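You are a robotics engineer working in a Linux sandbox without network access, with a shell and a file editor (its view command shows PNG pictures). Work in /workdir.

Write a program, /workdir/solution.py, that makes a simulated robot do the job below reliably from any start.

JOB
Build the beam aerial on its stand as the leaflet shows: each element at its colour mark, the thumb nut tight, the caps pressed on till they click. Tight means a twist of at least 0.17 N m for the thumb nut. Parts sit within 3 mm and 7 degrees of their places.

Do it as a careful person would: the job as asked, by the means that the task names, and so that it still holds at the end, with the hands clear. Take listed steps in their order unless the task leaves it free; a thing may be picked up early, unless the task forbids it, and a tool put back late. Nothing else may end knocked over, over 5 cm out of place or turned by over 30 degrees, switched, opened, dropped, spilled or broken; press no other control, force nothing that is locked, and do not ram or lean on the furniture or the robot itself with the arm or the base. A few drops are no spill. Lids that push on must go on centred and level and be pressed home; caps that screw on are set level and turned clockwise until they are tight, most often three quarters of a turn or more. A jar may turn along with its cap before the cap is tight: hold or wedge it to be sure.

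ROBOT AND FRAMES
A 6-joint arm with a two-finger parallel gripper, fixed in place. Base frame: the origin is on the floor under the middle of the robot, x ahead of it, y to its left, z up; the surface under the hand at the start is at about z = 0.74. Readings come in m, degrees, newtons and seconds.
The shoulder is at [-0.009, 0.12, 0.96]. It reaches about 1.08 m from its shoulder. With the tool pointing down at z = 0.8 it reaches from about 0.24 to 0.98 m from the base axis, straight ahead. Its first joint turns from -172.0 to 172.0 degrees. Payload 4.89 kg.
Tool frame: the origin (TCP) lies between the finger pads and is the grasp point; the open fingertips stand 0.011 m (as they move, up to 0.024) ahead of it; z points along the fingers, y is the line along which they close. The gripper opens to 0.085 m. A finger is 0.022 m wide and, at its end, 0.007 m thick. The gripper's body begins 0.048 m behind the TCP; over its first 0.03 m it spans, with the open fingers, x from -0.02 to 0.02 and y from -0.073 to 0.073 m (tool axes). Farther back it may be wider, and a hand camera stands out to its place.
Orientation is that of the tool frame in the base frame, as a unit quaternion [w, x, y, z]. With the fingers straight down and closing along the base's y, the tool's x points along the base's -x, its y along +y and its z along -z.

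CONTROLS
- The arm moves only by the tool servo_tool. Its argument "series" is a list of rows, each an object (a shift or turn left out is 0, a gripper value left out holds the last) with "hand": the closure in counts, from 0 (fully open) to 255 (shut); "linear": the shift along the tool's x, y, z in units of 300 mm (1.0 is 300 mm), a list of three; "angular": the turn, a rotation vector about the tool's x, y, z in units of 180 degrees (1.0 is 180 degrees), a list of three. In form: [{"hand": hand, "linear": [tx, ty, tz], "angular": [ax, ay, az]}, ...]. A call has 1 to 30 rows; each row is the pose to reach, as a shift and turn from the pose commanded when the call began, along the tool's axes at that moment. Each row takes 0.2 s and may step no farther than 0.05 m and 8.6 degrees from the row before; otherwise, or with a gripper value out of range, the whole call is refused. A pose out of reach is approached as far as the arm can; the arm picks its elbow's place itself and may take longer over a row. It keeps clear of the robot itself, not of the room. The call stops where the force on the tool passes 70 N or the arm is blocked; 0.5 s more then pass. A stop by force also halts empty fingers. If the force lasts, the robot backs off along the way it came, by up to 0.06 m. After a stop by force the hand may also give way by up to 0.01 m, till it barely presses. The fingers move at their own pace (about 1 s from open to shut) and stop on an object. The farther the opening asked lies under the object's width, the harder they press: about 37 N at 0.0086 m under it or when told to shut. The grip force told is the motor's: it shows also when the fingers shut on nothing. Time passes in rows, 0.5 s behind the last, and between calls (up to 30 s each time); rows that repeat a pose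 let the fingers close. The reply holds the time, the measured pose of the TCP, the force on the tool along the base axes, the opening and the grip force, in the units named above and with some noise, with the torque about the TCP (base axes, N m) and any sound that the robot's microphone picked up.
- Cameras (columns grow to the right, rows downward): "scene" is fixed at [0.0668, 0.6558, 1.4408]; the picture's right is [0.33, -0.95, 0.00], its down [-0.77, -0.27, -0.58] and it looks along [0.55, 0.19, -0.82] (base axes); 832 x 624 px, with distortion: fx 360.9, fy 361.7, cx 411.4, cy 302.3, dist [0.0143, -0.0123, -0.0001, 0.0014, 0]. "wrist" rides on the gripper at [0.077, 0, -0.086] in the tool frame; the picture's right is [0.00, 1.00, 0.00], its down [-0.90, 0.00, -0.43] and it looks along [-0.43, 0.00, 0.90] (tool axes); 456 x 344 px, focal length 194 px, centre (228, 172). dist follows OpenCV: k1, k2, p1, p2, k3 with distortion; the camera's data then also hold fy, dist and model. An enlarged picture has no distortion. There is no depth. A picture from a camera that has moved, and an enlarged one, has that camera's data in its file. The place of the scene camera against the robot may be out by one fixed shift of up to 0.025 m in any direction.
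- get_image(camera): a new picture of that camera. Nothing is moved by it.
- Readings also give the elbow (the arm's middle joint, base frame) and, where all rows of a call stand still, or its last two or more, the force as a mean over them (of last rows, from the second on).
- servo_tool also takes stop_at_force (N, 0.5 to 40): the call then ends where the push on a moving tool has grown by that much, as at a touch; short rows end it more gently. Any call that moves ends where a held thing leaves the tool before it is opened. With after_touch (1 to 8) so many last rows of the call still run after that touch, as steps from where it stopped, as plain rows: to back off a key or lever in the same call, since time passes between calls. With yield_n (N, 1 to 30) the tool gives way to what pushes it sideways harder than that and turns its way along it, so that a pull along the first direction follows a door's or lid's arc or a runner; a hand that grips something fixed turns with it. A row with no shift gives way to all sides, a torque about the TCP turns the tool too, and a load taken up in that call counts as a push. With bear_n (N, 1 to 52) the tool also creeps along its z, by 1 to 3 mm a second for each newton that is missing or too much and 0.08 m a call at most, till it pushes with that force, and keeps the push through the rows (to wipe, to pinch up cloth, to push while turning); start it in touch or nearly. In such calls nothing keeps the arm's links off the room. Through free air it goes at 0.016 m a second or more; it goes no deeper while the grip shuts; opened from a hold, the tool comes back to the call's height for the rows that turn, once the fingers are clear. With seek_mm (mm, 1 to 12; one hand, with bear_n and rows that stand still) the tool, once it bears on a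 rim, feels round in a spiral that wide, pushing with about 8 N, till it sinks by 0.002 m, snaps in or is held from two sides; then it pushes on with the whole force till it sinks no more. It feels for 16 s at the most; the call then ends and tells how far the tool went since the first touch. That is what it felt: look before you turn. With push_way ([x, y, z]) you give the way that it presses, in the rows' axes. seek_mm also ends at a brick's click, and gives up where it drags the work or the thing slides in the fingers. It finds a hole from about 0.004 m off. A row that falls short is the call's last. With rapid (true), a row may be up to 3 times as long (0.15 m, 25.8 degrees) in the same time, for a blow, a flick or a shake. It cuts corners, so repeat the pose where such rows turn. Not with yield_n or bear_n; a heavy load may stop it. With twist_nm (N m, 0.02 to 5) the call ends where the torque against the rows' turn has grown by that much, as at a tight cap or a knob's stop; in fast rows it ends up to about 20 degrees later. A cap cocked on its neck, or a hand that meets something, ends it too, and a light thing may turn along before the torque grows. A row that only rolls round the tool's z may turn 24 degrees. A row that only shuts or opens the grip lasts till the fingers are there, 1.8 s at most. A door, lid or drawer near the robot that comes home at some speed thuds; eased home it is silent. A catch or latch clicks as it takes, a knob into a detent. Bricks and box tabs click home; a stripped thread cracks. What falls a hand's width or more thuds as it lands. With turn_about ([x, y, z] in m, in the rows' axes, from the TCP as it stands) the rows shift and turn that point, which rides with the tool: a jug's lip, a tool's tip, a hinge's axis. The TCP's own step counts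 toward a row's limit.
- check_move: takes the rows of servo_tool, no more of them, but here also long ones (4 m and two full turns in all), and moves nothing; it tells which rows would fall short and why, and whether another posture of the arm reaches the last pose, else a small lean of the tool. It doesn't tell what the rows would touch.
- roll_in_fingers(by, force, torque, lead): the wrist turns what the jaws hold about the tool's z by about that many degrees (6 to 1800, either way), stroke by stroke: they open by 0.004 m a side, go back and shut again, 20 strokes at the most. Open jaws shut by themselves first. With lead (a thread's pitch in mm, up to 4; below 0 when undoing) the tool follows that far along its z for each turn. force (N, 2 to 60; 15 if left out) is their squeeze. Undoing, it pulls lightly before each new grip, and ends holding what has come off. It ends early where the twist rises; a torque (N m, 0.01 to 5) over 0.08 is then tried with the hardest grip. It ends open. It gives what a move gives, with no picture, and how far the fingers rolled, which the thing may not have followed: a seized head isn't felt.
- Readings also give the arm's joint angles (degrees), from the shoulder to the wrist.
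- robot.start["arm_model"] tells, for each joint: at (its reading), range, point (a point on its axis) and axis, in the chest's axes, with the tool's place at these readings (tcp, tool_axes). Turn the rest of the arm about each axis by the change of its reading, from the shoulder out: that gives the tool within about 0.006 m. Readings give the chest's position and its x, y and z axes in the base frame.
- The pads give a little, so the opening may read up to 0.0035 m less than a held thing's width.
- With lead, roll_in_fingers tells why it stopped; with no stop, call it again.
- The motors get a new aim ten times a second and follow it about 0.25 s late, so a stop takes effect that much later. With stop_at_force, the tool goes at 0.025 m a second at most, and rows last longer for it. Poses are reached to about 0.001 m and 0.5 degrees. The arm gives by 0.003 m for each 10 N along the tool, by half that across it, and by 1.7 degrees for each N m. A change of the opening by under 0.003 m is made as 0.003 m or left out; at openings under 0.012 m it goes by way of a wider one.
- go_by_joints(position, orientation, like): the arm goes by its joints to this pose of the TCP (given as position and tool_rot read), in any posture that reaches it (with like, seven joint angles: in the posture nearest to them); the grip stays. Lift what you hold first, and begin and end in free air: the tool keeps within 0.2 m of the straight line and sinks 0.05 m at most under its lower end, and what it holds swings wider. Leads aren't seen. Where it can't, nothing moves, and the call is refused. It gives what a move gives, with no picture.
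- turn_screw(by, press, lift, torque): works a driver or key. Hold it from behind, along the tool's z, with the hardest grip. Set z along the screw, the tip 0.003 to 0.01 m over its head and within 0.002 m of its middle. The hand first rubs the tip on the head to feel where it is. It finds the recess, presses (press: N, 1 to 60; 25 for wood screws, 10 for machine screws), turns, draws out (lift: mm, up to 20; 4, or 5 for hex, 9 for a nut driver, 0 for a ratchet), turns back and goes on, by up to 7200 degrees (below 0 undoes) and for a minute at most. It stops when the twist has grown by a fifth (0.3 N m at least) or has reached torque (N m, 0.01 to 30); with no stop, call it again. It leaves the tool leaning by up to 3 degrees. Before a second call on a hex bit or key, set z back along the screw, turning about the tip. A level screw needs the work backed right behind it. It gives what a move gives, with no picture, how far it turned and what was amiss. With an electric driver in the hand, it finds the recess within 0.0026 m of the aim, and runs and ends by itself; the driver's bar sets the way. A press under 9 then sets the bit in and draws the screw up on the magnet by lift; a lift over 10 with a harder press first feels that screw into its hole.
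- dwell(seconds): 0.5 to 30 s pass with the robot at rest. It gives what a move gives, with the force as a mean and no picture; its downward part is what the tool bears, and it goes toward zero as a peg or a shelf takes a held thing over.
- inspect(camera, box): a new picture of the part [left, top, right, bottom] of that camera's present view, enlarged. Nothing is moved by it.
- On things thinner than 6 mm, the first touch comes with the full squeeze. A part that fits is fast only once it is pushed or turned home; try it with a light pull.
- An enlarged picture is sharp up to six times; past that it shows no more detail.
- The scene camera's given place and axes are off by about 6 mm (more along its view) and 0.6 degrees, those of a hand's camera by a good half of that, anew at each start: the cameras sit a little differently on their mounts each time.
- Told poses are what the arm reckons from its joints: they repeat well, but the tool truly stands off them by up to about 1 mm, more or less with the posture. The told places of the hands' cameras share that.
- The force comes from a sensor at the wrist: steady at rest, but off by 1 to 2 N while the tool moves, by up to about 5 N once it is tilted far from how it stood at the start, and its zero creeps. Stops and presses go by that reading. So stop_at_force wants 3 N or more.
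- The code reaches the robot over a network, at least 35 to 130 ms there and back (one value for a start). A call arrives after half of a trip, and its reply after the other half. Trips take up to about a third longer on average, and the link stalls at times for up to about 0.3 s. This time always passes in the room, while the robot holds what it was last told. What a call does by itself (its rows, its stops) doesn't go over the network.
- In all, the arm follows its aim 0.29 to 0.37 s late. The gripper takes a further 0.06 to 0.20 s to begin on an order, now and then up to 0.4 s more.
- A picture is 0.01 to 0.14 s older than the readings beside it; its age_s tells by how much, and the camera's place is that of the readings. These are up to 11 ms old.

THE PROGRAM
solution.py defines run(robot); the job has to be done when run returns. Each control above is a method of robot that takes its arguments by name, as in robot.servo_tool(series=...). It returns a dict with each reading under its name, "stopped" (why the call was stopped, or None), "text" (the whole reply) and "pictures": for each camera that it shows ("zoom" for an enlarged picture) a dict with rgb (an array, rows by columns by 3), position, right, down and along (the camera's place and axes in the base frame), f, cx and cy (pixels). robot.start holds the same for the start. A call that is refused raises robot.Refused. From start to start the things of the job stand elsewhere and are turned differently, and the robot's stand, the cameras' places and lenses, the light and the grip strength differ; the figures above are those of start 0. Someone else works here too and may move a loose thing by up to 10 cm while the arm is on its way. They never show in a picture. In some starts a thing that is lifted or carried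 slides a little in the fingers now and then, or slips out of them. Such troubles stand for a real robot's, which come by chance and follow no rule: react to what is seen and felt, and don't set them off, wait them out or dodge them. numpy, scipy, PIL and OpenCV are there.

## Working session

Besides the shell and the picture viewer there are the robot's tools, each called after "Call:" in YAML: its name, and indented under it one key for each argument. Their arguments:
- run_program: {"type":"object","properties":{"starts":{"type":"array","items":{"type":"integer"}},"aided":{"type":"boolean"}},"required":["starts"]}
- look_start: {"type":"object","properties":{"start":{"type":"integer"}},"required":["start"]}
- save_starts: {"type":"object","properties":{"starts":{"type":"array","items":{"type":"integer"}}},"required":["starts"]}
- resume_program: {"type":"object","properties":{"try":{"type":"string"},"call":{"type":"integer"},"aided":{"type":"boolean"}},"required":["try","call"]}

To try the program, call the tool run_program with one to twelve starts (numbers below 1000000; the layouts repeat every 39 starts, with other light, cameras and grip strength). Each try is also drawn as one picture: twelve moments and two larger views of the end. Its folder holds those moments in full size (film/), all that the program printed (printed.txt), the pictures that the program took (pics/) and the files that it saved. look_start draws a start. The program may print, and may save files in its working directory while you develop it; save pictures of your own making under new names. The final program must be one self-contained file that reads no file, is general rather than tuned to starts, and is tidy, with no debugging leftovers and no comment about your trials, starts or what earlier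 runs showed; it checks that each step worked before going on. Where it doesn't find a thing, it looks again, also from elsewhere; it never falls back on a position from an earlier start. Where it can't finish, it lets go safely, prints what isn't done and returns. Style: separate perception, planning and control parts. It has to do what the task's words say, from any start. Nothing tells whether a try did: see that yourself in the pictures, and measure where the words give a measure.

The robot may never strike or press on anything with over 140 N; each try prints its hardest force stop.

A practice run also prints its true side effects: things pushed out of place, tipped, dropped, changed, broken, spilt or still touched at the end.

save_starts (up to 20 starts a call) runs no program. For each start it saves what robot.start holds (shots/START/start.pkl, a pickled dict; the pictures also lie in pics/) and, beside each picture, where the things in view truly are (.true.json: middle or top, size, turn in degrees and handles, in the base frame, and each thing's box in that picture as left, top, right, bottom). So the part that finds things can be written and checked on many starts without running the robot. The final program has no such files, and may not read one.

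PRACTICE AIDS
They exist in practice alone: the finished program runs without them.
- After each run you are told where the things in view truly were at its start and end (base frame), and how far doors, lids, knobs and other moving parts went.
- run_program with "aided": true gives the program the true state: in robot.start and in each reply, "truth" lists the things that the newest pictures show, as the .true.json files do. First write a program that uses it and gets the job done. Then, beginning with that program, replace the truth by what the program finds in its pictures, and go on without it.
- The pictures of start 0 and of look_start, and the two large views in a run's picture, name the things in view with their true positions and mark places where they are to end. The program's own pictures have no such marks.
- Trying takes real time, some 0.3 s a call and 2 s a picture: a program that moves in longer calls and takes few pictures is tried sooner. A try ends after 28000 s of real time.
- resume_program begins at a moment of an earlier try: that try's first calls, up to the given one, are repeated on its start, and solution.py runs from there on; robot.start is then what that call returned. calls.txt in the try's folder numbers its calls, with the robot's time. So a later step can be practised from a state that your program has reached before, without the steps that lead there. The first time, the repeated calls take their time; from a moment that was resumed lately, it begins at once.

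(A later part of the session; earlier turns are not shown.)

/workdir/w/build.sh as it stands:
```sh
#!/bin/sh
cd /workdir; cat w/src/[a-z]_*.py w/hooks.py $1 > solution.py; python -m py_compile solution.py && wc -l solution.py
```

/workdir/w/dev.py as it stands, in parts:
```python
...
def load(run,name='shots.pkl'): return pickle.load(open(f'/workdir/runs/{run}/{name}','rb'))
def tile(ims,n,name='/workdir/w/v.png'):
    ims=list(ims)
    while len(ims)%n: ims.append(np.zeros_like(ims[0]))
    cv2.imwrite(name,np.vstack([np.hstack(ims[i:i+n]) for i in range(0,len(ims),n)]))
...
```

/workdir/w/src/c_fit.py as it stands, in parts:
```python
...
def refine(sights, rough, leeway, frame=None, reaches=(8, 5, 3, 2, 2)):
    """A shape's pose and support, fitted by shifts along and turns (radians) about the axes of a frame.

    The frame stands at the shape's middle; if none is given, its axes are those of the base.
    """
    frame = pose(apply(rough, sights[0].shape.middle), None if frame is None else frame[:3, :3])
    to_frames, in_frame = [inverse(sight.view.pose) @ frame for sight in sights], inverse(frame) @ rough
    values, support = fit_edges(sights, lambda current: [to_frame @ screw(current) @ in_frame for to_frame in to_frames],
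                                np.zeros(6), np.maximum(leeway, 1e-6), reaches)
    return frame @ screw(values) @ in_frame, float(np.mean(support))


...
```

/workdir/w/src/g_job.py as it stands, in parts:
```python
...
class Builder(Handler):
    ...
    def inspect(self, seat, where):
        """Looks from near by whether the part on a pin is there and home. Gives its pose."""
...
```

Call:
run_program:
  starts: [1000,1001,1002,1003,1004,1005,1006,1007,1008,1009,1010,1011]
  aided: false

```text
start 1000: the program ran to its end; ended at 1187 s after 545 calls; force stops 0; side effects: none; picture: runs/028_start1000/film.png
truly, at the start (base frame, m): aerial boom middle [0.49, 0.434, 0.764], turned 136.0 degrees; element saddle middle [0.906, 0.163, 0.75], turned -45.0 degrees; red element middle [0.317, 0.749, 0.747], turned -45.0 degrees; element saddle middle [0.595, 0.414, 0.75], turned -65.0 degrees; gold element middle [0.101, 0.809, 0.747], turned -62.0 degrees; element saddle middle [0.761, 0.335, 0.75], turned -159.0 degrees; green element middle [0.505, 0.65, 0.747], turned -72.0 degrees; element saddle middle [0.49, 0.351, 0.75], turned -164.0 degrees; blue element middle [0.341, 0.893, 0.747], turned 50.0 degrees; element saddle middle [0.744, 0.525, 0.75], turned -136.0 degrees; purple element middle [0.434, 0.807, 0.747], turned -46.0 degrees; thumb nut middle [0.751, 0.453, 0.747], turned -75.0 degrees; keeper cap middle [0.695, 0.38, 0.748], turned -21.0 degrees; keeper cap middle [0.914, 0.529, 0.748], turned -154.0 degrees; keeper cap middle [0.813, 0.248, 0.748], turned 41.0 degrees; keeper cap middle [0.957, 0.298, 0.748], turned 98.0 degrees
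truly, at the end (base frame, m): aerial boom middle [0.557, 0.525, 0.828], turned -45.0 degrees; element saddle middle [0.658, 0.425, 0.826], turned -45.0 degrees; red element middle [0.456, 0.625, 0.835], turned -45.0 degrees; element saddle middle [0.532, 0.55, 0.826], turned -45.0 degrees; gold element middle [0.502, 0.58, 0.835], turned -45.0 degrees; element saddle middle [0.596, 0.486, 0.826], turned 135.0 degrees; green element middle [0.532, 0.549, 0.835], turned -45.0 degrees; element saddle middle [0.502, 0.58, 0.826], turned 135.0 degrees; blue element middle [0.595, 0.486, 0.835], turned -45.0 degrees; element saddle middle [0.456, 0.626, 0.826], turned -45.0 degrees; purple element middle [0.658, 0.424, 0.835], turned -45.0 degrees; thumb nut middle [0.562, 0.52, 0.831], turned -125.0 degrees; keeper cap middle [0.456, 0.626, 0.851], turned -48.0 degrees; keeper cap middle [0.658, 0.425, 0.851], turned 31.0 degrees; keeper cap middle [0.532, 0.55, 0.851], turned 72.0 degrees; keeper cap middle [0.596, 0.486, 0.851], turned 81.0 degrees
cap on pin 1: the cap isn't where it was; trying again
cap on pin 3: the part slipped out of the fingers; trying again
The aerial is built.

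start 1001: the program ran to its end; ended at 1172 s after 510 calls; force stops 0; side effects: none; picture: runs/028_start1001/film.png
truly, at the start (base frame, m): aerial boom middle [0.318, 0.596, 0.764], turned 126.0 degrees; element saddle middle [0.86, 0.278, 0.75], turned -108.0 degrees; red element middle [0.35, 0.818, 0.747], turned -49.0 degrees; element saddle middle [0.489, 0.376, 0.75], turned 23.0 degrees; gold element middle [0.143, 0.859, 0.747], turned -77.0 degrees; element saddle middle [0.566, 0.31, 0.75], turned 41.0 degrees; green element middle [0.43, 0.731, 0.747], turned -64.0 degrees; element saddle middle [0.89, 0.489, 0.75], turned -176.0 degrees; blue element middle [0.237, 0.788, 0.747], turned -45.0 degrees; element saddle middle [0.722, 0.35, 0.75], turned -66.0 degrees; purple element middle [0.374, 0.779, 0.747], turned -48.0 degrees; thumb nut middle [0.604, 0.452, 0.747], turned 72.0 degrees; keeper cap middle [0.74, 0.427, 0.748], turned 165.0 degrees; keeper cap middle [0.828, 0.442, 0.748], turned -80.0 degrees; keeper cap middle [0.959, 0.541, 0.748], turned -22.0 degrees; keeper cap middle [0.885, 0.386, 0.748], turned -66.0 degrees
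truly, at the end (base frame, m): aerial boom middle [0.558, 0.595, 0.828], turned -45.0 degrees; element saddle middle [0.596, 0.557, 0.826], turned -45.0 degrees; red element middle [0.457, 0.697, 0.835], turned -45.0 degrees; element saddle middle [0.457, 0.697, 0.826], turned 135.0 degrees; gold element middle [0.503, 0.651, 0.835], turned -45.0 degrees; element saddle middle [0.657, 0.495, 0.826], turned 134.0 degrees; green element middle [0.533, 0.621, 0.835], turned -46.0 degrees; element saddle middle [0.533, 0.62, 0.826], turned 134.0 degrees; blue element middle [0.596, 0.556, 0.835], turned -45.0 degrees; element saddle middle [0.502, 0.651, 0.826], turned -45.0 degrees; purple element middle [0.658, 0.495, 0.835], turned -46.0 degrees; thumb nut middle [0.562, 0.59, 0.831], turned 57.0 degrees; keeper cap middle [0.457, 0.697, 0.851], turned 178.0 degrees; keeper cap middle [0.503, 0.651, 0.851], turned -88.0 degrees; keeper cap middle [0.658, 0.495, 0.851], turned 76.0 degrees; keeper cap middle [0.596, 0.556, 0.851], turned -81.0 degrees
boom: the green element isn't where it was; trying again
saddle on pin 2: the part slipped out of the fingers; trying again
The aerial is built.

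start 1002: the program ran to its end; ended at 307 s after 148 calls; force stops 11, the hardest at 87 N; side effects: aerial boom is still touched; picture: runs/028_start1002/film.png
truly, at the start (base frame, m): aerial boom middle [0.411, 0.408, 0.764], turned 157.0 degrees; element saddle middle [0.591, 0.208, 0.75], turned -83.0 degrees; red element middle [0.294, 0.843, 0.747], turned -52.0 degrees; element saddle middle [0.898, 0.498, 0.75], turned -103.0 degrees; gold element middle [0.089, 0.896, 0.747], turned 39.0 degrees; element saddle middle [0.701, 0.484, 0.75], turned 151.0 degrees; green element middle [0.411, 0.692, 0.747], turned -82.0 degrees; element saddle middle [0.605, 0.471, 0.75], turned 113.0 degrees; blue element middle [0.177, 0.817, 0.747], turned -47.0 degrees; element saddle middle [0.783, 0.47, 0.75], turned 101.0 degrees; purple element middle [0.231, 0.664, 0.747], turned -14.0 degrees; thumb nut middle [0.588, 0.287, 0.747], turned 3.0 degrees; keeper cap middle [0.558, 0.447, 0.748], turned 37.0 degrees; keeper cap middle [0.747, 0.408, 0.748], turned -40.0 degrees; keeper cap middle [0.722, 0.299, 0.748], turned 151.0 degrees; keeper cap middle [0.679, 0.234, 0.748], turned -143.0 degrees
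truly, at the end (base frame, m): aerial boom middle [0.438, 0.5, 0.818], turned 108.0 degrees; element saddle middle [0.591, 0.208, 0.75], turned -83.0 degrees; red element middle [0.294, 0.843, 0.747], turned -52.0 degrees; element saddle middle [0.898, 0.498, 0.75], turned -103.0 degrees; gold element middle [0.089, 0.896, 0.747], turned 39.0 degrees; element saddle middle [0.701, 0.484, 0.75], turned 151.0 degrees; green element middle [0.786, 0.286, 0.747], turned -20.0 degrees; element saddle middle [0.636, 0.405, 0.75], turned 120.0 degrees; blue element middle [0.177, 0.817, 0.747], turned -47.0 degrees; element saddle middle [0.783, 0.47, 0.75], turned 101.0 degrees; purple element middle [0.231, 0.664, 0.747], turned -14.0 degrees; keeper cap middle [0.695, 0.165, 0.748], turned 26.0 degrees; keeper cap middle [0.747, 0.408, 0.748], turned -40.0 degrees; keeper cap middle [0.722, 0.299, 0.748], turned 151.0 degrees; keeper cap middle [0.679, 0.234, 0.748], turned -143.0 degrees; keeper cap middle [0.661, 0.307, 0.748], turned -141.0 degrees
f its aim; trying again
boom: the arm didn't get there: stopped in row 4: the force on the tool passed its limit at 83 N (the readings are from after the stop); the commanded pose is now the measured one; trying again
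boom: the hand is held off its aim; trying again
boom: the arm didn't get there: stopped in row 4: the force on the tool passed its limit at 85 N (the readings are from after the stop); the commanded pose is now the measured one; trying again
boom: the hand is held off its aim; trying again
boom: the arm didn't get there: stopped in row 4: the force on the tool passed its limit at 85 N (the readings are from after the stop); the commanded pose is now the measured one; trying again
boom: the hand is held off its aim; trying again
boom: the arm didn't get there: stopped in row 3: the force on the tool passed its limit at 85 N (the readings are from after the stop); the commanded pose is now the measured one; trying again
boom: the hand is held off its aim; trying again
boom: the arm didn't get there: stopped in row 3: the force on the tool passed its limit at 85 N (the readings are from after the stop); the commanded pose is now the measured one; trying again
boom: the hand is held off its aim; trying again
boom: the arm didn't get there: stopped in row 4: the force on the tool passed its limit at 87 N (the readings are from after the stop); the commanded pose is now the measured one; trying again
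boom: the hand is held off its aim; trying again
boom: the arm didn't get there: stopped in row 3: the force on the tool passed its limit at 85 N (the readings are from after the stop); the commanded pose is now the measured one; trying again
boom: the hand is held off its aim; trying again
boom: the arm didn't get there: stopped in row 3: the force on the tool passed its limit at 84 N (the readings are from after the stop); the commanded pose is now the measured one; trying again
boom: the hand is held off its aim; trying again
boom: the arm didn't get there: stopped in row 3: the force on the tool passed its limit at 87 N (the readings are from after the stop); the commanded pose is now the measured one; trying again
Stopping: the boom took too many tries.
Not done: boom, thumb nut, saddle on pin 1, saddle on pin 2, saddle on pin 3, saddle on pin 4, saddle on pin 5, red element on pin 1, gold element on pin 2, green element on pin 3, blue element on pin 4, purple element on pin 5, cap on pin 1, cap on pin 2, cap on pin 3, cap on pin 4, cap on pin 5

start 1003: the program ran to its end; ended at 1040 s after 530 calls; force stops 0; side effects: none; picture: runs/028_start1003/film.png
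truly, at the start (base frame, m): aerial boom middle [0.438, 0.385, 0.764], turned 138.0 degrees; element saddle middle [0.465, 0.26, 0.75], turned 146.0 degrees; red element middle [0.366, 0.658, 0.747], turned -46.0 degrees; element saddle middle [0.477, 0.418, 0.75], turned 34.0 degrees; gold element middle [0.21, 0.847, 0.747], turned -93.0 degrees; element saddle middle [0.648, 0.129, 0.75], turned -120.0 degrees; green element middle [0.454, 0.647, 0.747], turned 150.0 degrees; element saddle middle [0.718, 0.397, 0.75], turned 160.0 degrees; blue element middle [0.342, 0.734, 0.747], turned -43.0 degrees; element saddle middle [0.663, 0.334, 0.75], turned -102.0 degrees; purple element middle [0.337, 0.678, 0.747], turned -45.0 degrees; thumb nut middle [0.572, 0.196, 0.747], turned -59.0 degrees; keeper cap middle [0.885, 0.412, 0.748], turned 66.0 degrees; keeper cap middle [0.84, 0.318, 0.748], turned -48.0 degrees; keeper cap middle [0.823, 0.354, 0.748], turned -82.0 degrees; keeper cap middle [0.93, 0.421, 0.748], turned -110.0 degrees
truly, at the end (base frame, m): aerial boom middle [0.522, 0.489, 0.828], turned -45.0 degrees; element saddle middle [0.561, 0.451, 0.826], turned 135.0 degrees; red element middle [0.421, 0.591, 0.835], turned -45.0 degrees; element saddle middle [0.42, 0.59, 0.826], turned 135.0 degrees; gold element middle [0.467, 0.544, 0.835], turned -45.0 degrees; element saddle middle [0.622, 0.389, 0.826], turned -45.0 degrees; green element middle [0.498, 0.514, 0.835], turned 135.0 degrees; element saddle middle [0.497, 0.513, 0.826], turned 135.0 degrees; blue element middle [0.561, 0.451, 0.835], turned -45.0 degrees; element saddle middle [0.467, 0.544, 0.826], turned -45.0 degrees; purple element middle [0.622, 0.389, 0.835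], turned -45.0 degrees; thumb nut middle [0.527, 0.484, 0.831], turned 163.0 degrees; keeper cap middle [0.497, 0.514, 0.851], turned 66.0 degrees; keeper cap middle [0.467, 0.544, 0.851], turned -47.0 degrees; keeper cap middle [0.421, 0.59, 0.851], turned -90.0 degrees; keeper cap middle [0.561, 0.45, 0.851], turned -118.0 degrees
The aerial is built.

start 1004: the program ran to its end; ended at 980 s after 448 calls; force stops 0; side effects: none; picture: runs/028_start1004/film.png
truly, at the start (base frame, m): aerial boom middle [0.539, 0.412, 0.764], turned -139.0 degrees; element saddle middle [0.366, 0.494, 0.75], turned -160.0 degrees; red element middle [0.243, 0.785, 0.747], turned -47.0 degrees; element saddle middle [0.635, 0.401, 0.75], turned -170.0 degrees; gold element middle [0.08, 0.845, 0.747], turned 156.0 degrees; element saddle middle [0.632, 0.209, 0.75], turned -166.0 degrees; green element middle [0.367, 0.697, 0.747], turned -17.0 degrees; element saddle middle [0.541, 0.601, 0.75], turned 171.0 degrees; blue element middle [0.193, 0.827, 0.747], turned -63.0 degrees; element saddle middle [0.632, 0.312, 0.75], turned 0.0 degrees; purple element middle [0.313, 0.768, 0.747], turned -49.0 degrees; thumb nut middle [0.49, 0.267, 0.747], turned 135.0 degrees; keeper cap middle [0.714, 0.479, 0.748], turned -13.0 degrees; keeper cap middle [0.789, 0.446, 0.748], turned -178.0 degrees; keeper cap middle [0.83, 0.43, 0.748], turned -88.0 degrees; keeper cap middle [0.697, 0.344, 0.748], turned -137.0 degrees
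truly, at the end (base frame, m): aerial boom middle [0.452, 0.56, 0.828], turned -45.0 degrees; element saddle middle [0.396, 0.615, 0.826], turned -45.0 degrees; red element middle [0.351, 0.66, 0.835], turned -45.0 degrees; element saddle middle [0.427, 0.585, 0.826], turned -45.0 degrees; gold element middle [0.396, 0.616, 0.835], turned 135.0 degrees; element saddle middle [0.552, 0.459, 0.826], turned 135.0 degrees; green element middle [0.427, 0.585, 0.835], turned -45.0 degrees; element saddle middle [0.351, 0.661, 0.826], turned 135.0 degrees; blue element middle [0.49, 0.521, 0.835], turned -45.0 degrees; element saddle middle [0.49, 0.522, 0.826], turned -45.0 degrees; purple element middle [0.552, 0.459, 0.835], turned -46.0 degrees; thumb nut middle [0.456, 0.555, 0.831], turned 11.0 degrees; keeper cap middle [0.351, 0.661, 0.851], turned 4.0 degrees; keeper cap middle [0.491, 0.521, 0.851], turned -179.0 degrees; keeper cap middle [0.552, 0.46, 0.851], turned -105.0 degrees; keeper cap middle [0.427, 0.585, 0.851], turned -137.0 degrees
The aerial is built.

start 1005: the program ran to its end; ended at 1148 s after 529 calls; force stops 0; side effects: none; picture: runs/028_start1005/film.png
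truly, at the start (base frame, m): aerial boom middle [0.464, 0.377, 0.764], turned -41.0 degrees; element saddle middle [0.459, 0.498, 0.75], turned 106.0 degrees; red element middle [0.255, 0.715, 0.747], turned -44.0 degrees; element saddle middle [0.651, 0.379, 0.75], turned 60.0 degrees; gold element middle [0.156, 0.867, 0.747], turned 86.0 degrees; element saddle middle [0.695, 0.188, 0.75], turned 19.0 degrees; green element middle [0.369, 0.643, 0.747], turned -163.0 degrees; element saddle middle [0.629, 0.494, 0.75], turned -12.0 degrees; blue element middle [0.252, 0.807, 0.747], turned -37.0 degrees; element saddle middle [0.593, 0.444, 0.75], turned 52.0 degrees; purple element middle [0.459, 0.778, 0.747], turned -12.0 degrees; thumb nut middle [0.7, 0.331, 0.747], turned -51.0 degrees; keeper cap middle [0.66, 0.555, 0.748], turned 24.0 degrees; keeper cap middle [0.687, 0.285, 0.748], turned 122.0 degrees; keeper cap middle [0.76, 0.391, 0.748], turned -169.0 degrees; keeper cap middle [0.933, 0.294, 0.748], turned 130.0 degrees
truly, at the end (base frame, m): aerial boom middle [0.522, 0.56, 0.828], turned -45.0 degrees; element saddle middle [0.421, 0.662, 0.826], turned 135.0 degrees; red element middle [0.421, 0.662, 0.835], turned -45.0 degrees; element saddle middle [0.467, 0.615, 0.826], turned 135.0 degrees; gold element middle [0.467, 0.615, 0.835], turned 135.0 degrees; element saddle middle [0.561, 0.522, 0.826], turned -45.0 degrees; green element middle [0.498, 0.585, 0.835], turned 135.0 degrees; element saddle middle [0.623, 0.46, 0.826], turned -45.0 degrees; blue element middle [0.561, 0.521, 0.835], turned -45.0 degrees; element saddle middle [0.498, 0.585, 0.826], turned -45.0 degrees; purple element middle [0.622, 0.459, 0.835],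 turned -45.0 degrees; thumb nut middle [0.527, 0.555, 0.831], turned 14.0 degrees; keeper cap middle [0.421, 0.662, 0.851], turned 115.0 degrees; keeper cap middle [0.497, 0.585, 0.851], turned 131.0 degrees; keeper cap middle [0.467, 0.616, 0.851], turned -178.0 degrees; keeper cap middle [0.622, 0.46, 0.851], turned -105.0 degrees
cap on pin 5: the part slipped out of the fingers; trying again
The aerial is built.

start 1006: the program ran to its end; ended at 1310 s after 587 calls; force stops 0; side effects: none; picture: runs/028_start1006/film.png
truly, at the start (base frame, m): aerial boom middle [0.379, 0.505, 0.764], turned -38.0 degrees; element saddle middle [0.455, 0.528, 0.75], turned 162.0 degrees; red element middle [0.168, 0.677, 0.747], turned -149.0 degrees; element saddle middle [0.817, 0.427, 0.75], turned 9.0 degrees; gold element middle [0.238, 0.989, 0.747], turned -46.0 degrees; element saddle middle [0.538, 0.605, 0.75], turned -12.0 degrees; green element middle [0.373, 0.783, 0.747], turned -144.0 degrees; element saddle middle [0.378, 0.415, 0.75], turned 139.0 degrees; blue element middle [0.18, 0.857, 0.747], turned -41.0 degrees; element saddle middle [0.595, 0.276, 0.75], turned 55.0 degrees; purple element middle [0.33, 0.909, 0.747], turned -45.0 degrees; thumb nut middle [0.621, 0.336, 0.747], turned -47.0 degrees; keeper cap middle [0.596, 0.589, 0.748], turned -132.0 degrees; keeper cap middle [0.644, 0.507, 0.748], turned -65.0 degrees; keeper cap middle [0.744, 0.398, 0.748], turned 115.0 degrees; keeper cap middle [0.889, 0.385, 0.748], turned 3.0 degrees
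truly, at the end (base frame, m): aerial boom middle [0.451, 0.631, 0.828], turned -45.0 degrees; element saddle middle [0.35, 0.732, 0.826], turned 135.0 degrees; red element middle [0.35, 0.732, 0.835], turned 135.0 degrees; element saddle middle [0.49, 0.592, 0.826], turned -46.0 degrees; gold element middle [0.396, 0.687, 0.835], turned -45.0 degrees; element saddle middle [0.426, 0.656, 0.826], turned -45.0 degrees; green element middle [0.426, 0.656, 0.835], turned -45.0 degrees; element saddle middle [0.396, 0.686, 0.826], turned 135.0 degrees; blue element middle [0.49, 0.592, 0.835], turned -46.0 degrees; element saddle middle [0.551, 0.532, 0.826], turned -45.0 degrees; purple element middle [0.551, 0.531, 0.835], turned -46.0 degrees; thumb nut middle [0.456, 0.626, 0.831], turned 13.0 degrees; keeper cap middle [0.49, 0.593, 0.851], turned 167.0 degrees; keeper cap middle [0.35, 0.733, 0.851], turned -28.0 degrees; keeper cap middle [0.426, 0.656, 0.851], turned 98.0 degrees; keeper cap middle [0.551, 0.531, 0.851], turned -13.0 degrees
saddle on pin 4: the part slipped out of the fingers; trying again
red element on pin 1: the part slipped out of the fingers; trying again
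green element on pin 3: the part slipped out of the fingers; trying again
cap on pin 4: the part slipped out of the fingers; trying again
The aerial is built.

start 1007: the program ran to its end; ended at 1087 s after 526 calls; force stops 0; side effects: none; picture: runs/028_start1007/film.png
truly, at the start (base frame, m): aerial boom middle [0.229, 0.502, 0.764], turned 127.0 degrees; element saddle middle [0.447, 0.648, 0.75], turned 45.0 degrees; red element middle [0.158, 0.765, 0.747], turned -47.0 degrees; element saddle middle [0.474, 0.539, 0.75], turned -146.0 degrees; gold element middle [0.083, 0.882, 0.747], turned 146.0 degrees; element saddle middle [0.413, 0.424, 0.75], turned -39.0 degrees; green element middle [0.295, 0.68, 0.747], turned -170.0 degrees; element saddle middle [0.519, 0.409, 0.75], turned -161.0 degrees; blue element middle [0.131, 0.811, 0.747], turned -32.0 degrees; element saddle middle [0.692, 0.551, 0.75], turned -50.0 degrees; purple element middle [0.208, 0.739, 0.747], turned -56.0 degrees; thumb nut middle [0.434, 0.48, 0.747], turned -88.0 degrees; keeper cap middle [0.588, 0.302, 0.748], turned 66.0 degrees; keeper cap middle [0.597, 0.447, 0.748], turned 56.0 degrees; keeper cap middle [0.782, 0.481, 0.748], turned 133.0 degrees; keeper cap middle [0.736, 0.447, 0.748], turned -39.0 degrees
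truly, at the end (base frame, m): aerial boom middle [0.38, 0.56, 0.828], turned -45.0 degrees; element saddle middle [0.279, 0.662, 0.826], turned 134.0 degrees; red element middle [0.279, 0.662, 0.835], turned -46.0 degrees; element saddle middle [0.48, 0.46, 0.826], turned 135.0 degrees; gold element middle [0.325, 0.616, 0.835], turned 135.0 degrees; element saddle middle [0.325, 0.616, 0.826], turned -45.0 degrees; green element middle [0.355, 0.586, 0.835], turned 136.0 degrees; element saddle middle [0.419, 0.522, 0.826], turned 136.0 degrees; blue element middle [0.419, 0.522, 0.835], turned -44.0 degrees; element saddle middle [0.355, 0.585, 0.826], turned -45.0 degrees; purple element middle [0.48, 0.46, 0.835], turned -45.0 degrees; thumb nut middle [0.385, 0.555, 0.831], turned 0.0 degrees; keeper cap middle [0.325, 0.616, 0.851], turned 64.0 degrees; keeper cap middle [0.279, 0.662, 0.851], turned 83.0 degrees; keeper cap middle [0.48, 0.46, 0.851], turned 118.0 degrees; keeper cap middle [0.355, 0.585, 0.851], turned -51.0 degrees
cap on pin 1: the cap isn't where it was; trying again
The aerial is built.

start 1008: the program ran to its end; ended at 1078 s after 540 calls; force stops 0; side effects: none; picture: runs/028_start1008/film.png
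truly, at the start (base frame, m): aerial boom middle [0.328, 0.385, 0.764], turned -46.0 degrees; element saddle middle [0.674, 0.445, 0.75], turned -93.0 degrees; red element middle [0.203, 0.761, 0.747], turned -47.0 degrees; element saddle middle [0.32, 0.507, 0.75], turned 78.0 degrees; gold element middle [0.098, 0.881, 0.747], turned 10.0 degrees; element saddle middle [0.78, 0.371, 0.75], turned 150.0 degrees; green element middle [0.309, 0.618, 0.747], turned -34.0 degrees; element saddle middle [0.616, 0.237, 0.75], turned -89.0 degrees; blue element middle [0.074, 0.708, 0.747], turned -37.0 degrees; element saddle middle [0.571, 0.442, 0.75], turned -36.0 degrees; purple element middle [0.246, 0.682, 0.747], turned -58.0 degrees; thumb nut middle [0.599, 0.378, 0.747], turned -105.0 degrees; keeper cap middle [0.545, 0.316, 0.748], turned 129.0 degrees; keeper cap middle [0.746, 0.483, 0.748], turned -119.0 degrees; keeper cap middle [0.802, 0.458, 0.748], turned -135.0 degrees; keeper cap middle [0.856, 0.248, 0.748], turned 47.0 degrees
truly, at the end (base frame, m): aerial boom middle [0.415, 0.525, 0.828], turned -45.0 degrees; element saddle middle [0.36, 0.58, 0.826], turned -45.0 degrees; red element middle [0.314, 0.625, 0.835], turned -45.0 degrees; element saddle middle [0.314, 0.626, 0.826], turned 135.0 degrees; gold element middle [0.36, 0.58, 0.835], turned -45.0 degrees; element saddle middle [0.515, 0.425, 0.826], turned 135.0 degrees; green element middle [0.39, 0.55, 0.835], turned -44.0 degrees; element saddle middle [0.454, 0.486, 0.826], turned -45.0 degrees; blue element middle [0.455, 0.487, 0.835], turned -45.0 degrees; element saddle middle [0.39, 0.55, 0.826], turned -44.0 degrees; purple element middle [0.515, 0.425, 0.835], turned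 -45.0 degrees; thumb nut middle [0.421, 0.52, 0.831], turned -47.0 degrees; keeper cap middle [0.314, 0.626, 0.851], turned 148.0 degrees; keeper cap middle [0.39, 0.55, 0.851], turned -134.0 degrees; keeper cap middle [0.454, 0.486, 0.851], turned -134.0 degrees; keeper cap middle [0.516, 0.425, 0.851], turned 32.0 degrees
saddle on pin 1: the fingers didn't get round the saddle; trying again
The aerial is built.

start 1009: the program ran to its end; ended at 1086 s after 500 calls; force stops 0; side effects: none; picture: runs/028_start1009/film.png
truly, at the start (base frame, m): aerial boom middle [0.327, 0.496, 0.764], turned -43.0 degrees; element saddle middle [0.439, 0.47, 0.75], turned -22.0 degrees; red element middle [0.371, 0.782, 0.747], turned -56.0 degrees; element saddle middle [0.569, 0.501, 0.75], turned -80.0 degrees; gold element middle [0.24, 0.98, 0.747], turned 153.0 degrees; element saddle middle [0.892, 0.464, 0.75], turned -26.0 degrees; green element middle [0.312, 0.61, 0.747], turned 54.0 degrees; element saddle middle [0.57, 0.646, 0.75], turned -35.0 degrees; blue element middle [0.302, 0.916, 0.747], turned -46.0 degrees; element saddle middle [0.675, 0.612, 0.75], turned -16.0 degrees; purple element middle [0.227, 0.759, 0.747], turned -26.0 degrees; thumb nut middle [0.546, 0.334, 0.747], turned -122.0 degrees; keeper cap middle [0.638, 0.525, 0.748], turned -176.0 degrees; keeper cap middle [0.821, 0.487, 0.748], turned 95.0 degrees; keeper cap middle [0.711, 0.496, 0.748], turned 153.0 degrees; keeper cap middle [0.769, 0.496, 0.748], turned 22.0 degrees
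truly, at the end (base frame, m): aerial boom middle [0.486, 0.595, 0.828], turned -45.0 degrees; element saddle middle [0.431, 0.65, 0.826], turned -44.0 degrees; red element middle [0.385, 0.696, 0.835], turned -45.0 degrees; element saddle middle [0.526, 0.556, 0.826], turned 135.0 degrees; gold element middle [0.431, 0.65, 0.835], turned 136.0 degrees; element saddle middle [0.587, 0.495, 0.826], turned -44.0 degrees; green element middle [0.462, 0.62, 0.835], turned -45.0 degrees; element saddle middle [0.385, 0.695, 0.826], turned 135.0 degrees; blue element middle [0.526, 0.556, 0.835], turned -45.0 degrees; element saddle middle [0.462, 0.62, 0.826], turned 135.0 degrees; purple element middle [0.587, 0.496, 0.835], turned -44.0 degrees; thumb nut middle [0.491, 0.59, 0.831], turned 109.0 degrees; keeper cap middle [0.526, 0.557, 0.851], turned 156.0 degrees; keeper cap middle [0.587, 0.495, 0.851], turned 77.0 degrees; keeper cap middle [0.385, 0.696, 0.851], turned 168.0 degrees; keeper cap middle [0.462, 0.62, 0.851], turned 22.0 degrees
saddle on pin 4: the saddle isn't where it was; trying again
The aerial is built.

start 1010: the program ran to its end; ended at 1078 s after 498 calls; force stops 0; side effects: none; picture: runs/028_start1010/film.png
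truly, at the start (base frame, m): aerial boom middle [0.225, 0.631, 0.764], turned -42.0 degrees; element saddle middle [0.502, 0.541, 0.75], turned 5.0 degrees; red element middle [0.224, 0.895, 0.747], turned -38.0 degrees; element saddle middle [0.592, 0.414, 0.75], turned 62.0 degrees; gold element middle [0.036, 0.829, 0.747], turned -114.0 degrees; element saddle middle [0.77, 0.439, 0.75], turned -115.0 degrees; green element middle [0.327, 0.77, 0.747], turned -35.0 degrees; element saddle middle [0.505, 0.335, 0.75], turned 161.0 degrees; blue element middle [0.161, 0.976, 0.747], turned -21.0 degrees; element saddle middle [0.867, 0.379, 0.75], turned 149.0 degrees; purple element middle [0.267, 0.827, 0.747], turned 113.0 degrees; thumb nut middle [0.401, 0.535, 0.747], turned 137.0 degrees; keeper cap middle [0.645, 0.501, 0.748], turned -40.0 degrees; keeper cap middle [0.728, 0.585, 0.748], turned -12.0 degrees; keeper cap middle [0.679, 0.56, 0.748], turned -50.0 degrees; keeper cap middle [0.858, 0.606, 0.748], turned -20.0 degrees
truly, at the end (base frame, m): aerial boom middle [0.416, 0.667, 0.828], turned -45.0 degrees; element saddle middle [0.314, 0.767, 0.826], turned 135.0 degrees; red element middle [0.314, 0.767, 0.835], turned -45.0 degrees; element saddle middle [0.36, 0.722, 0.826], turned 135.0 degrees; gold element middle [0.36, 0.722, 0.835], turned 135.0 degrees; element saddle middle [0.455, 0.628, 0.826], turned -44.0 degrees; green element middle [0.39, 0.691, 0.835], turned -44.0 degrees; element saddle middle [0.391, 0.692, 0.826], turned -45.0 degrees; blue element middle [0.455, 0.628, 0.835], turned -44.0 degrees; element saddle middle [0.517, 0.567, 0.826], turned 135.0 degrees; purple element middle [0.517, 0.566, 0.835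], turned 135.0 degrees; thumb nut middle [0.421, 0.661, 0.831], turned 14.0 degrees; keeper cap middle [0.36, 0.721, 0.851], turned -38.0 degrees; keeper cap middle [0.455, 0.628, 0.851], turned -28.0 degrees; keeper cap middle [0.391, 0.691, 0.851], turned -49.0 degrees; keeper cap middle [0.516, 0.567, 0.851], turned -12.0 degrees
The aerial is built.

start 1011: the program ran to its end; ended at 1148 s after 542 calls; force stops 0; side effects: none; picture: runs/028_start1011/film.png
truly, at the start (base frame, m): aerial boom middle [0.292, 0.39, 0.764], turned -50.0 degrees; element saddle middle [0.68, 0.226, 0.75], turned -145.0 degrees; red element middle [0.109, 0.809, 0.747], turned -43.0 degrees; element saddle middle [0.579, 0.124, 0.75], turned -139.0 degrees; gold element middle [-0.077, 0.871, 0.747], turned 15.0 degrees; element saddle middle [0.524, 0.35, 0.75], turned 14.0 degrees; green element middle [0.171, 0.615, 0.747], turned -39.0 degrees; element saddle middle [0.456, 0.548, 0.75], turned 63.0 degrees; blue element middle [0.104, 0.913, 0.747], turned -59.0 degrees; element saddle middle [0.347, 0.481, 0.75], turned -31.0 degrees; purple element middle [0.151, 0.764, 0.747], turned -37.0 degrees; thumb nut middle [0.444, 0.619, 0.747], turned 142.0 degrees; keeper cap middle [0.632, 0.616, 0.748], turned -90.0 degrees; keeper cap middle [0.678, 0.48, 0.748], turned -83.0 degrees; keeper cap middle [0.539, 0.435, 0.748], turned -45.0 degrees; keeper cap middle [0.684, 0.424, 0.748], turned 134.0 degrees
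truly, at the end (base frame, m): aerial boom middle [0.345, 0.596, 0.828], turned -45.0 degrees; element saddle middle [0.384, 0.557, 0.826], turned -45.0 degrees; red element middle [0.244, 0.697, 0.835], turned -45.0 degrees; element saddle middle [0.446, 0.496, 0.826], turned 135.0 degrees; gold element middle [0.289, 0.651, 0.835], turned -45.0 degrees; element saddle middle [0.289, 0.651, 0.826], turned 135.0 degrees; green element middle [0.32, 0.621, 0.835], turned -45.0 degrees; element saddle middle [0.32, 0.621, 0.826], turned 135.0 degrees; blue element middle [0.384, 0.557, 0.835], turned -45.0 degrees; element saddle middle [0.244, 0.697, 0.826], turned -45.0 degrees; purple element middle [0.446, 0.496, 0.835], turned -44.0 degrees; thumb nut middle [0.35, 0.591, 0.831], turned 83.0 degrees; keeper cap middle [0.445, 0.496, 0.851], turned -81.0 degrees; keeper cap middle [0.29, 0.651, 0.851], turned -53.0 degrees; keeper cap middle [0.244, 0.697, 0.851], turned -30.0 degrees; keeper cap middle [0.32, 0.621, 0.851], turned 134.0 degrees
cap on pin 2: the part slipped out of the fingers; trying again
The aerial is built.
```

```bash
cd /workdir/runs/028_start1002; cut -c1-200 printed.txt | head -12; ls . film | head -40; ls pics | wc -l; sed -n '85,150p' calls.txt | cut -c1-220
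```

```text
boom: the part slipped out of the fingers; trying again
boom: the hand is held off its aim; trying again
boom: the arm didn't get there: stopped in row 4: the force on the tool passed its limit at 80 N (the readings are from after the stop); the commanded pose is now the measured one; trying again
boom: the hand is held off its aim; trying again
boom: the arm didn't get there: stopped in row 4: the force on the tool passed its limit at 83 N (the readings are from after the stop); the commanded pose is now the measured one; trying again
boom: the hand is held off its aim; trying again
boom: the arm didn't get there: stopped in row 4: the force on the tool passed its limit at 85 N (the readings are from after the stop); the commanded pose is now the measured one; trying again
boom: the hand is held off its aim; trying again
boom: the arm didn't get there: stopped in row 4: the force on the tool passed its limit at 85 N (the readings are from after the stop); the commanded pose is now the measured one; trying again
boom: the hand is held off its aim; trying again
boom: the arm didn't get there: stopped in row 3: the force on the tool passed its limit at 85 N (the readings are from after the stop); the commanded pose is now the measured one; trying again
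boom: the hand is held off its aim; trying again
.:
calls.txt
film
film.png
pics
printed.txt
solution.py

film:
00_0s.png
01_19s.png
02_38s.png
03_64s.png
04_82s.png
05_104s.png
06_123s.png
07_155s.png
08_188s.png
09_225s.png
10_273s.png
11_307s.png
106
85 160.6 s inspect
86 162.6 s servo_tool
87 164.8 s servo_tool
88 167.7 s servo_tool
89 169.4 s servo_tool
90 171.2 s servo_tool
91 171.2 s inspect
92 178.5 s servo_tool
93 180.2 s servo_tool
94 180.3 s inspect
95 182.9 s servo_tool
96 186.2 s servo_tool
97 187.9 s servo_tool
98 188.0 s inspect
99 189.9 s servo_tool
100 194.1 s servo_tool
101 197.0 s servo_tool
102 198.7 s servo_tool
103 200.4 s servo_tool
104 200.5 s inspect
105 203.5 s servo_tool
106 210.3 s servo_tool
107 210.3 s inspect
108 213.9 s servo_tool
109 217.3 s servo_tool
110 219.2 s servo_tool
111 219.2 s inspect
112 220.9 s servo_tool
113 225.5 s servo_tool
114 228.0 s servo_tool
115 228.0 s get_image
116 228.2 s inspect
117 234.1 s servo_tool
118 239.1 s servo_tool
119 239.1 s inspect
120 243.8 s servo_tool
121 247.1 s servo_tool
122 248.8 s servo_tool
123 248.9 s inspect
124 250.9 s servo_tool
125 258.4 s servo_tool
126 262.9 s servo_tool
127 264.8 s servo_tool
128 267.0 s servo_tool
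129 268.9 s servo_tool
130 271.1 s servo_tool
131 273.1 s servo_tool
132 275.2 s servo_tool
133 277.1 s servo_tool
134 279.2 s servo_tool
135 281.0 s servo_tool
136 283.2 s servo_tool
137 285.0 s servo_tool
138 287.1 s servo_tool
139 288.9 s servo_tool
140 291.1 s servo_tool
141 292.9 s servo_tool
142 295.1 s servo_tool
143 296.9 s servo_tool
144 299.0 s servo_tool
145 300.8 s servo_tool
146 303.0 s servo_tool
147 304.9 s servo_tool
148 307.1 s servo_tool
```

View /workdir/runs/028_start1002/film.png

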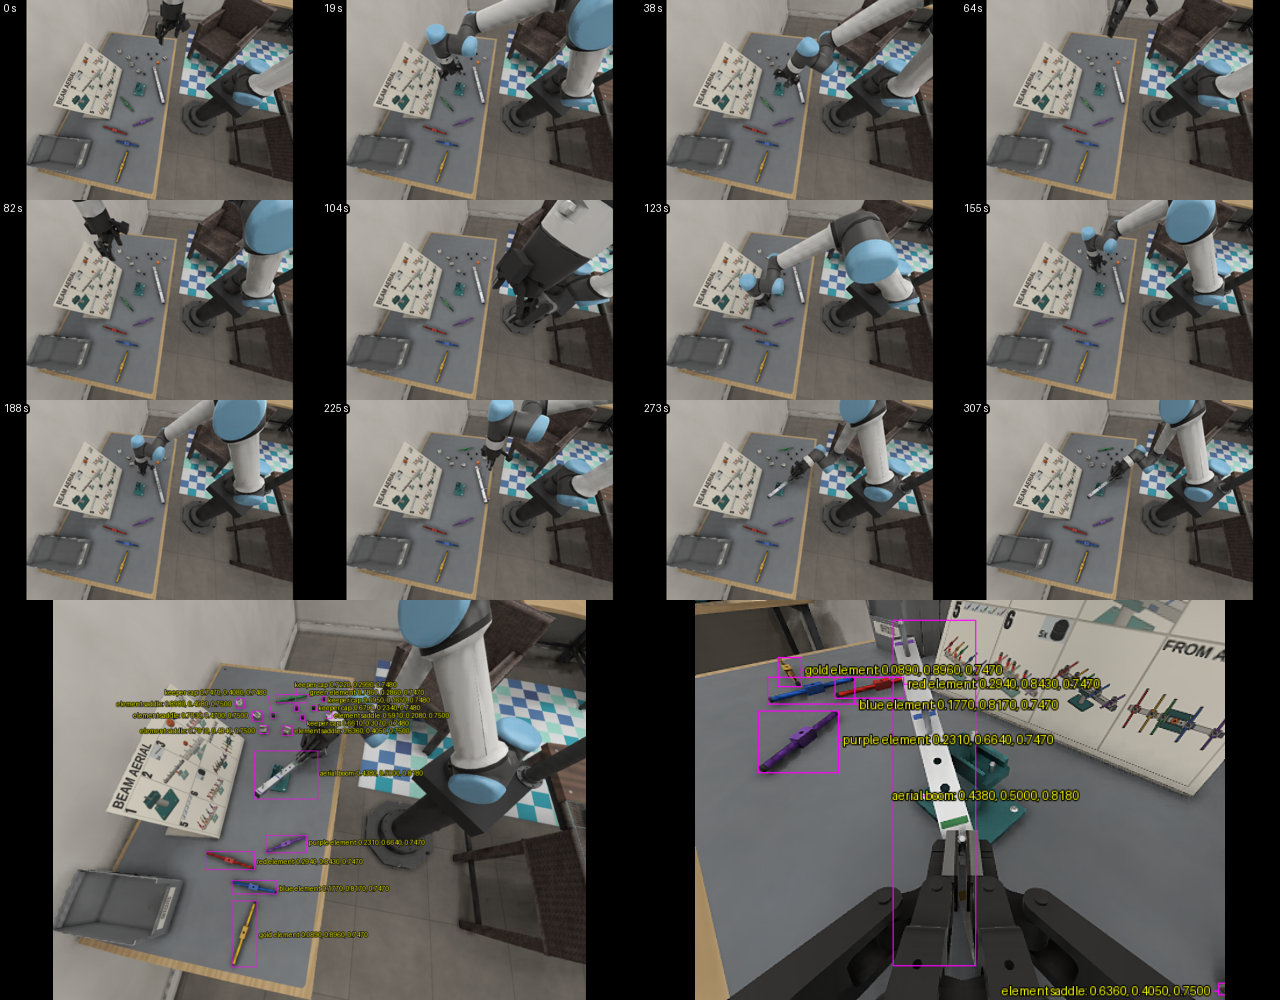

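```bash
cd /workdir/runs/028_start1002; ls pics | tail -14; python - <<'EOF'
import cv2, glob, numpy as np
f=sorted(glob.glob('pics/*.png'))[-5:]
ims=[cv2.resize(cv2.imread(p),(456,344)) for p in f]+[cv2.resize(cv2.imread('film/09_225s.png'),(456,344))]
for im,p in zip(ims,f): cv2.putText(im,p[5:],(4,16),0,0.5,(0,255,255),1)
top=np.vstack([np.hstack(ims[:3]),np.hstack(ims[3:])])
cv2.imwrite('/workdir/w/v.png',top)
print(cv2.imread('film/10_273s.png').shape)
EOF
```

```text
129_zoom.json
129_zoom.png
133_zoom.json
133_zoom.png
137_zoom.json
137_zoom.png
142_wrist.json
142_wrist.png
143_zoom.json
143_zoom.png
147_zoom.json
147_zoom.png
151_zoom.json
151_zoom.png
(400, 640, 3)
```

View /workdir/w/v.png

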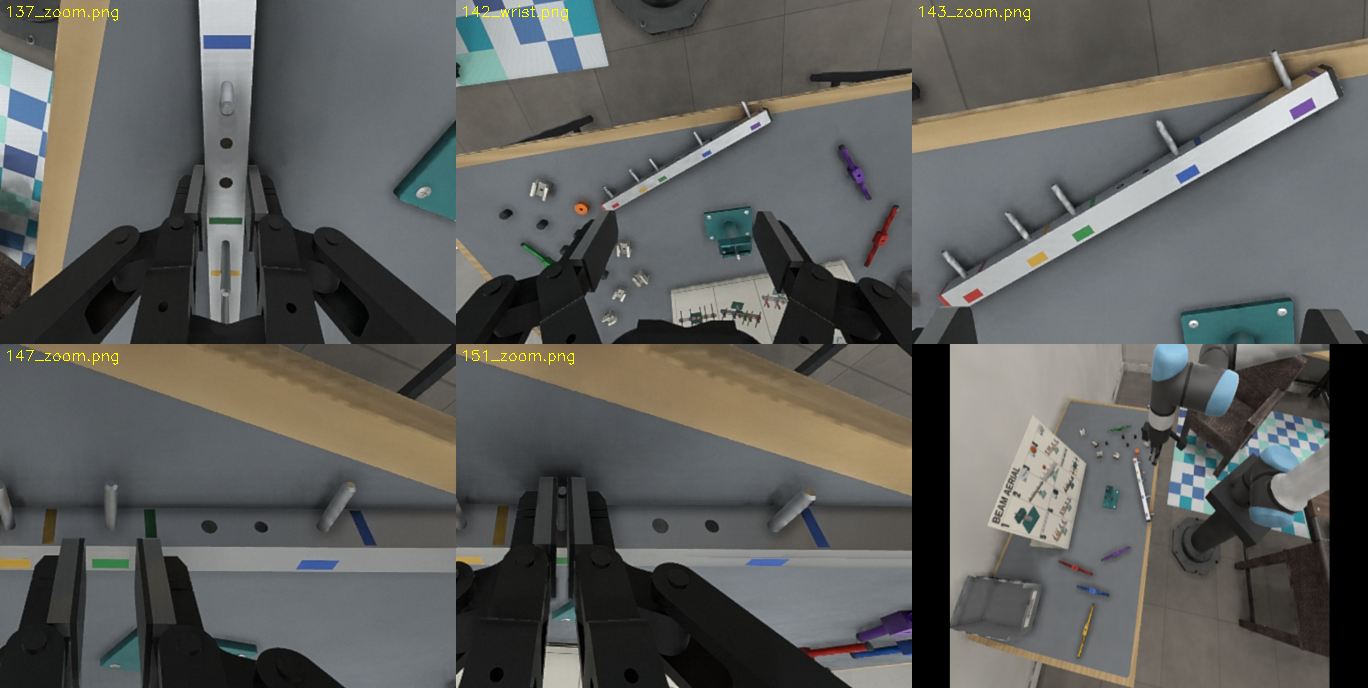

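View /workdir/runs/028_start1002/film/10_273s.png

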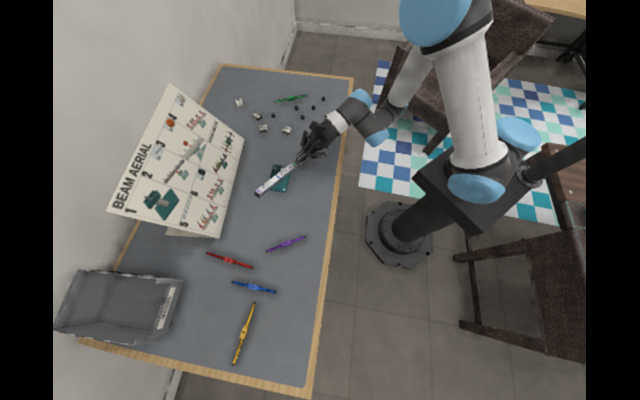

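```bash
cd /workdir; sed -i 's/    values, support = fit_edges(sights, lambda current: \[to_frame @ screw(current) @ in_frame for to_frame in to_frames\],/    values, support = fit_edges(sights, lambda six: [to_frame @ screw(six) @ in_frame for to_frame in to_frames],/' w/src/c_fit.py; sh w/build.sh
```

```text
2277 solution.py
```

Call:
run_program:
  starts: [1002]
  aided: true

```text
start 1002: the program ran to its end; ended at 1254 s after 596 calls; force stops 0; side effects: none; picture: runs/029_start1002/film.png
truly, at the start (base frame, m): aerial boom middle [0.411, 0.408, 0.764], turned 157.0 degrees; element saddle middle [0.591, 0.208, 0.75], turned -83.0 degrees; red element middle [0.294, 0.843, 0.747], turned -52.0 degrees; element saddle middle [0.898, 0.498, 0.75], turned -103.0 degrees; gold element middle [0.089, 0.896, 0.747], turned 39.0 degrees; element saddle middle [0.701, 0.484, 0.75], turned 151.0 degrees; green element middle [0.411, 0.692, 0.747], turned -82.0 degrees; element saddle middle [0.605, 0.471, 0.75], turned 113.0 degrees; blue element middle [0.177, 0.817, 0.747], turned -47.0 degrees; element saddle middle [0.783, 0.47, 0.75], turned 101.0 degrees; purple element middle [0.231, 0.664, 0.747], turned -14.0 degrees; thumb nut middle [0.588, 0.287, 0.747], turned 3.0 degrees; keeper cap middle [0.558, 0.447, 0.748], turned 37.0 degrees; keeper cap middle [0.747, 0.408, 0.748], turned -40.0 degrees; keeper cap middle [0.722, 0.299, 0.748], turned 151.0 degrees; keeper cap middle [0.679, 0.234, 0.748], turned -143.0 degrees
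truly, at the end (base frame, m): aerial boom middle [0.451, 0.561, 0.828], turned -45.0 degrees; element saddle middle [0.49, 0.521, 0.826], turned -45.0 degrees; red element middle [0.35, 0.662, 0.835], turned -46.0 degrees; element saddle middle [0.551, 0.46, 0.826], turned -45.0 degrees; gold element middle [0.396, 0.616, 0.835], turned -45.0 degrees; element saddle middle [0.396, 0.616, 0.826], turned 135.0 degrees; green element middle [0.426, 0.585, 0.835], turned -45.0 degrees; element saddle middle [0.35, 0.662, 0.826], turned 134.0 degrees; blue element middle [0.49, 0.522, 0.835], turned -45.0 degrees; element saddle middle [0.426, 0.586, 0.826], turned 135.0 degrees; purple element middle [0.551, 0.46, 0.835], turned -45.0 degrees; thumb nut middle [0.456, 0.555, 0.831], turned -123.0 degrees; keeper cap middle [0.551, 0.46, 0.851], turned 32.0 degrees; keeper cap middle [0.396, 0.616, 0.851], turned -53.0 degrees; keeper cap middle [0.426, 0.585, 0.851], turned 149.0 degrees; keeper cap middle [0.49, 0.522, 0.851], turned -145.0 degrees
gold element on pin 2: the gold element isn't where it was; trying again
cap on pin 4: it has shifted in the fingers; trying again
cap on pin 4: the part slipped out of the fingers; trying again
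cap on pin 4: it has shifted in the fingers; trying again
The aerial is built.
```

```bash
cd /workdir; cat > solution.py <<'EOF'
import pickle
def run(robot):
    s = robot.start
    for k in ("time_s", "position", "tool_rot", "ft_force", "ft_torque", "opening", "joint angles", "elbow", "stopped"): print(k, s.get(k))
    r = robot.get_image(camera="scene")
    print([t for t in r["truth"] if "boom" in t["name"]])
    robot.get_image(camera="wrist")
    robot.inspect(camera="scene", box=[280, 120, 600, 360])
EOF
```

```text
(no output)
```

Call:
resume_program:
  try: "028_start1002"
  call: 124
  aided: true

```text
start 1002: the program ran to its end; ended at 251 s after 3 calls; force stops 0; side effects: aerial boom is still touched; picture: runs/030_start1002/film.png
truly, at the start (base frame, m): aerial boom middle [0.411, 0.408, 0.764], turned 157.0 degrees; element saddle middle [0.591, 0.208, 0.75], turned -83.0 degrees; red element middle [0.294, 0.843, 0.747], turned -52.0 degrees; element saddle middle [0.898, 0.498, 0.75], turned -103.0 degrees; gold element middle [0.089, 0.896, 0.747], turned 39.0 degrees; element saddle middle [0.701, 0.484, 0.75], turned 151.0 degrees; green element middle [0.411, 0.692, 0.747], turned -82.0 degrees; element saddle middle [0.605, 0.471, 0.75], turned 113.0 degrees; blue element middle [0.177, 0.817, 0.747], turned -47.0 degrees; element saddle middle [0.783, 0.47, 0.75], turned 101.0 degrees; purple element middle [0.231, 0.664, 0.747], turned -14.0 degrees; thumb nut middle [0.588, 0.287, 0.747], turned 3.0 degrees; keeper cap middle [0.558, 0.447, 0.748], turned 37.0 degrees; keeper cap middle [0.747, 0.408, 0.748], turned -40.0 degrees; keeper cap middle [0.722, 0.299, 0.748], turned 151.0 degrees; keeper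 cap middle [0.679, 0.234, 0.748], turned -143.0 degrees
truly, at the end (base frame, m): aerial boom middle [0.391, 0.36, 0.784], turned 157.0 degrees; element saddle middle [0.591, 0.208, 0.75], turned -83.0 degrees; red element middle [0.294, 0.843, 0.747], turned -52.0 degrees; element saddle middle [0.898, 0.498, 0.75], turned -103.0 degrees; gold element middle [0.089, 0.896, 0.747], turned 39.0 degrees; element saddle middle [0.701, 0.484, 0.75], turned 151.0 degrees; green element middle [0.786, 0.286, 0.747], turned -20.0 degrees; element saddle middle [0.636, 0.405, 0.75], turned 120.0 degrees; blue element middle [0.177, 0.817, 0.747], turned -47.0 degrees; element saddle middle [0.783, 0.47, 0.75], turned 101.0 degrees; purple element middle [0.231, 0.664, 0.747], turned -14.0 degrees; thumb nut middle [0.588, 0.287, 0.747], turned 3.0 degrees; keeper cap middle [0.695, 0.165, 0.748], turned 26.0 degrees; keeper cap middle [0.747, 0.408, 0.748], turned -40.0 degrees; keeper cap middle [0.722, 0.299, 0.748], turned 151.0 degrees; keeper cap middle [0.679, 0.234, 0.748], turned -143.0 degrees
time_s 250.9
position [0.4134, 0.3256, 0.8093]
tool_rot [0.172, -0.539, 0.816, 0.114]
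ft_force [1.0, 0.1, -2.9]
ft_torque [0.08, 0.06, 0.05]
opening 0.0047
joint angles [16.9, 17.1, 0.0, 140.6, 173.6, 72.0, -47.5]
elbow [0.1781, 0.043, 1.3661]
stopped None
[{'name': 'aerial boom', 'centre': [0.391, 0.36, 0.784], 'size': [0.338, 0.02, 0.048], 'yaw': 157.0, 'tilt': 87, 'foot_top_z': [0.74, 0.828]}]
```

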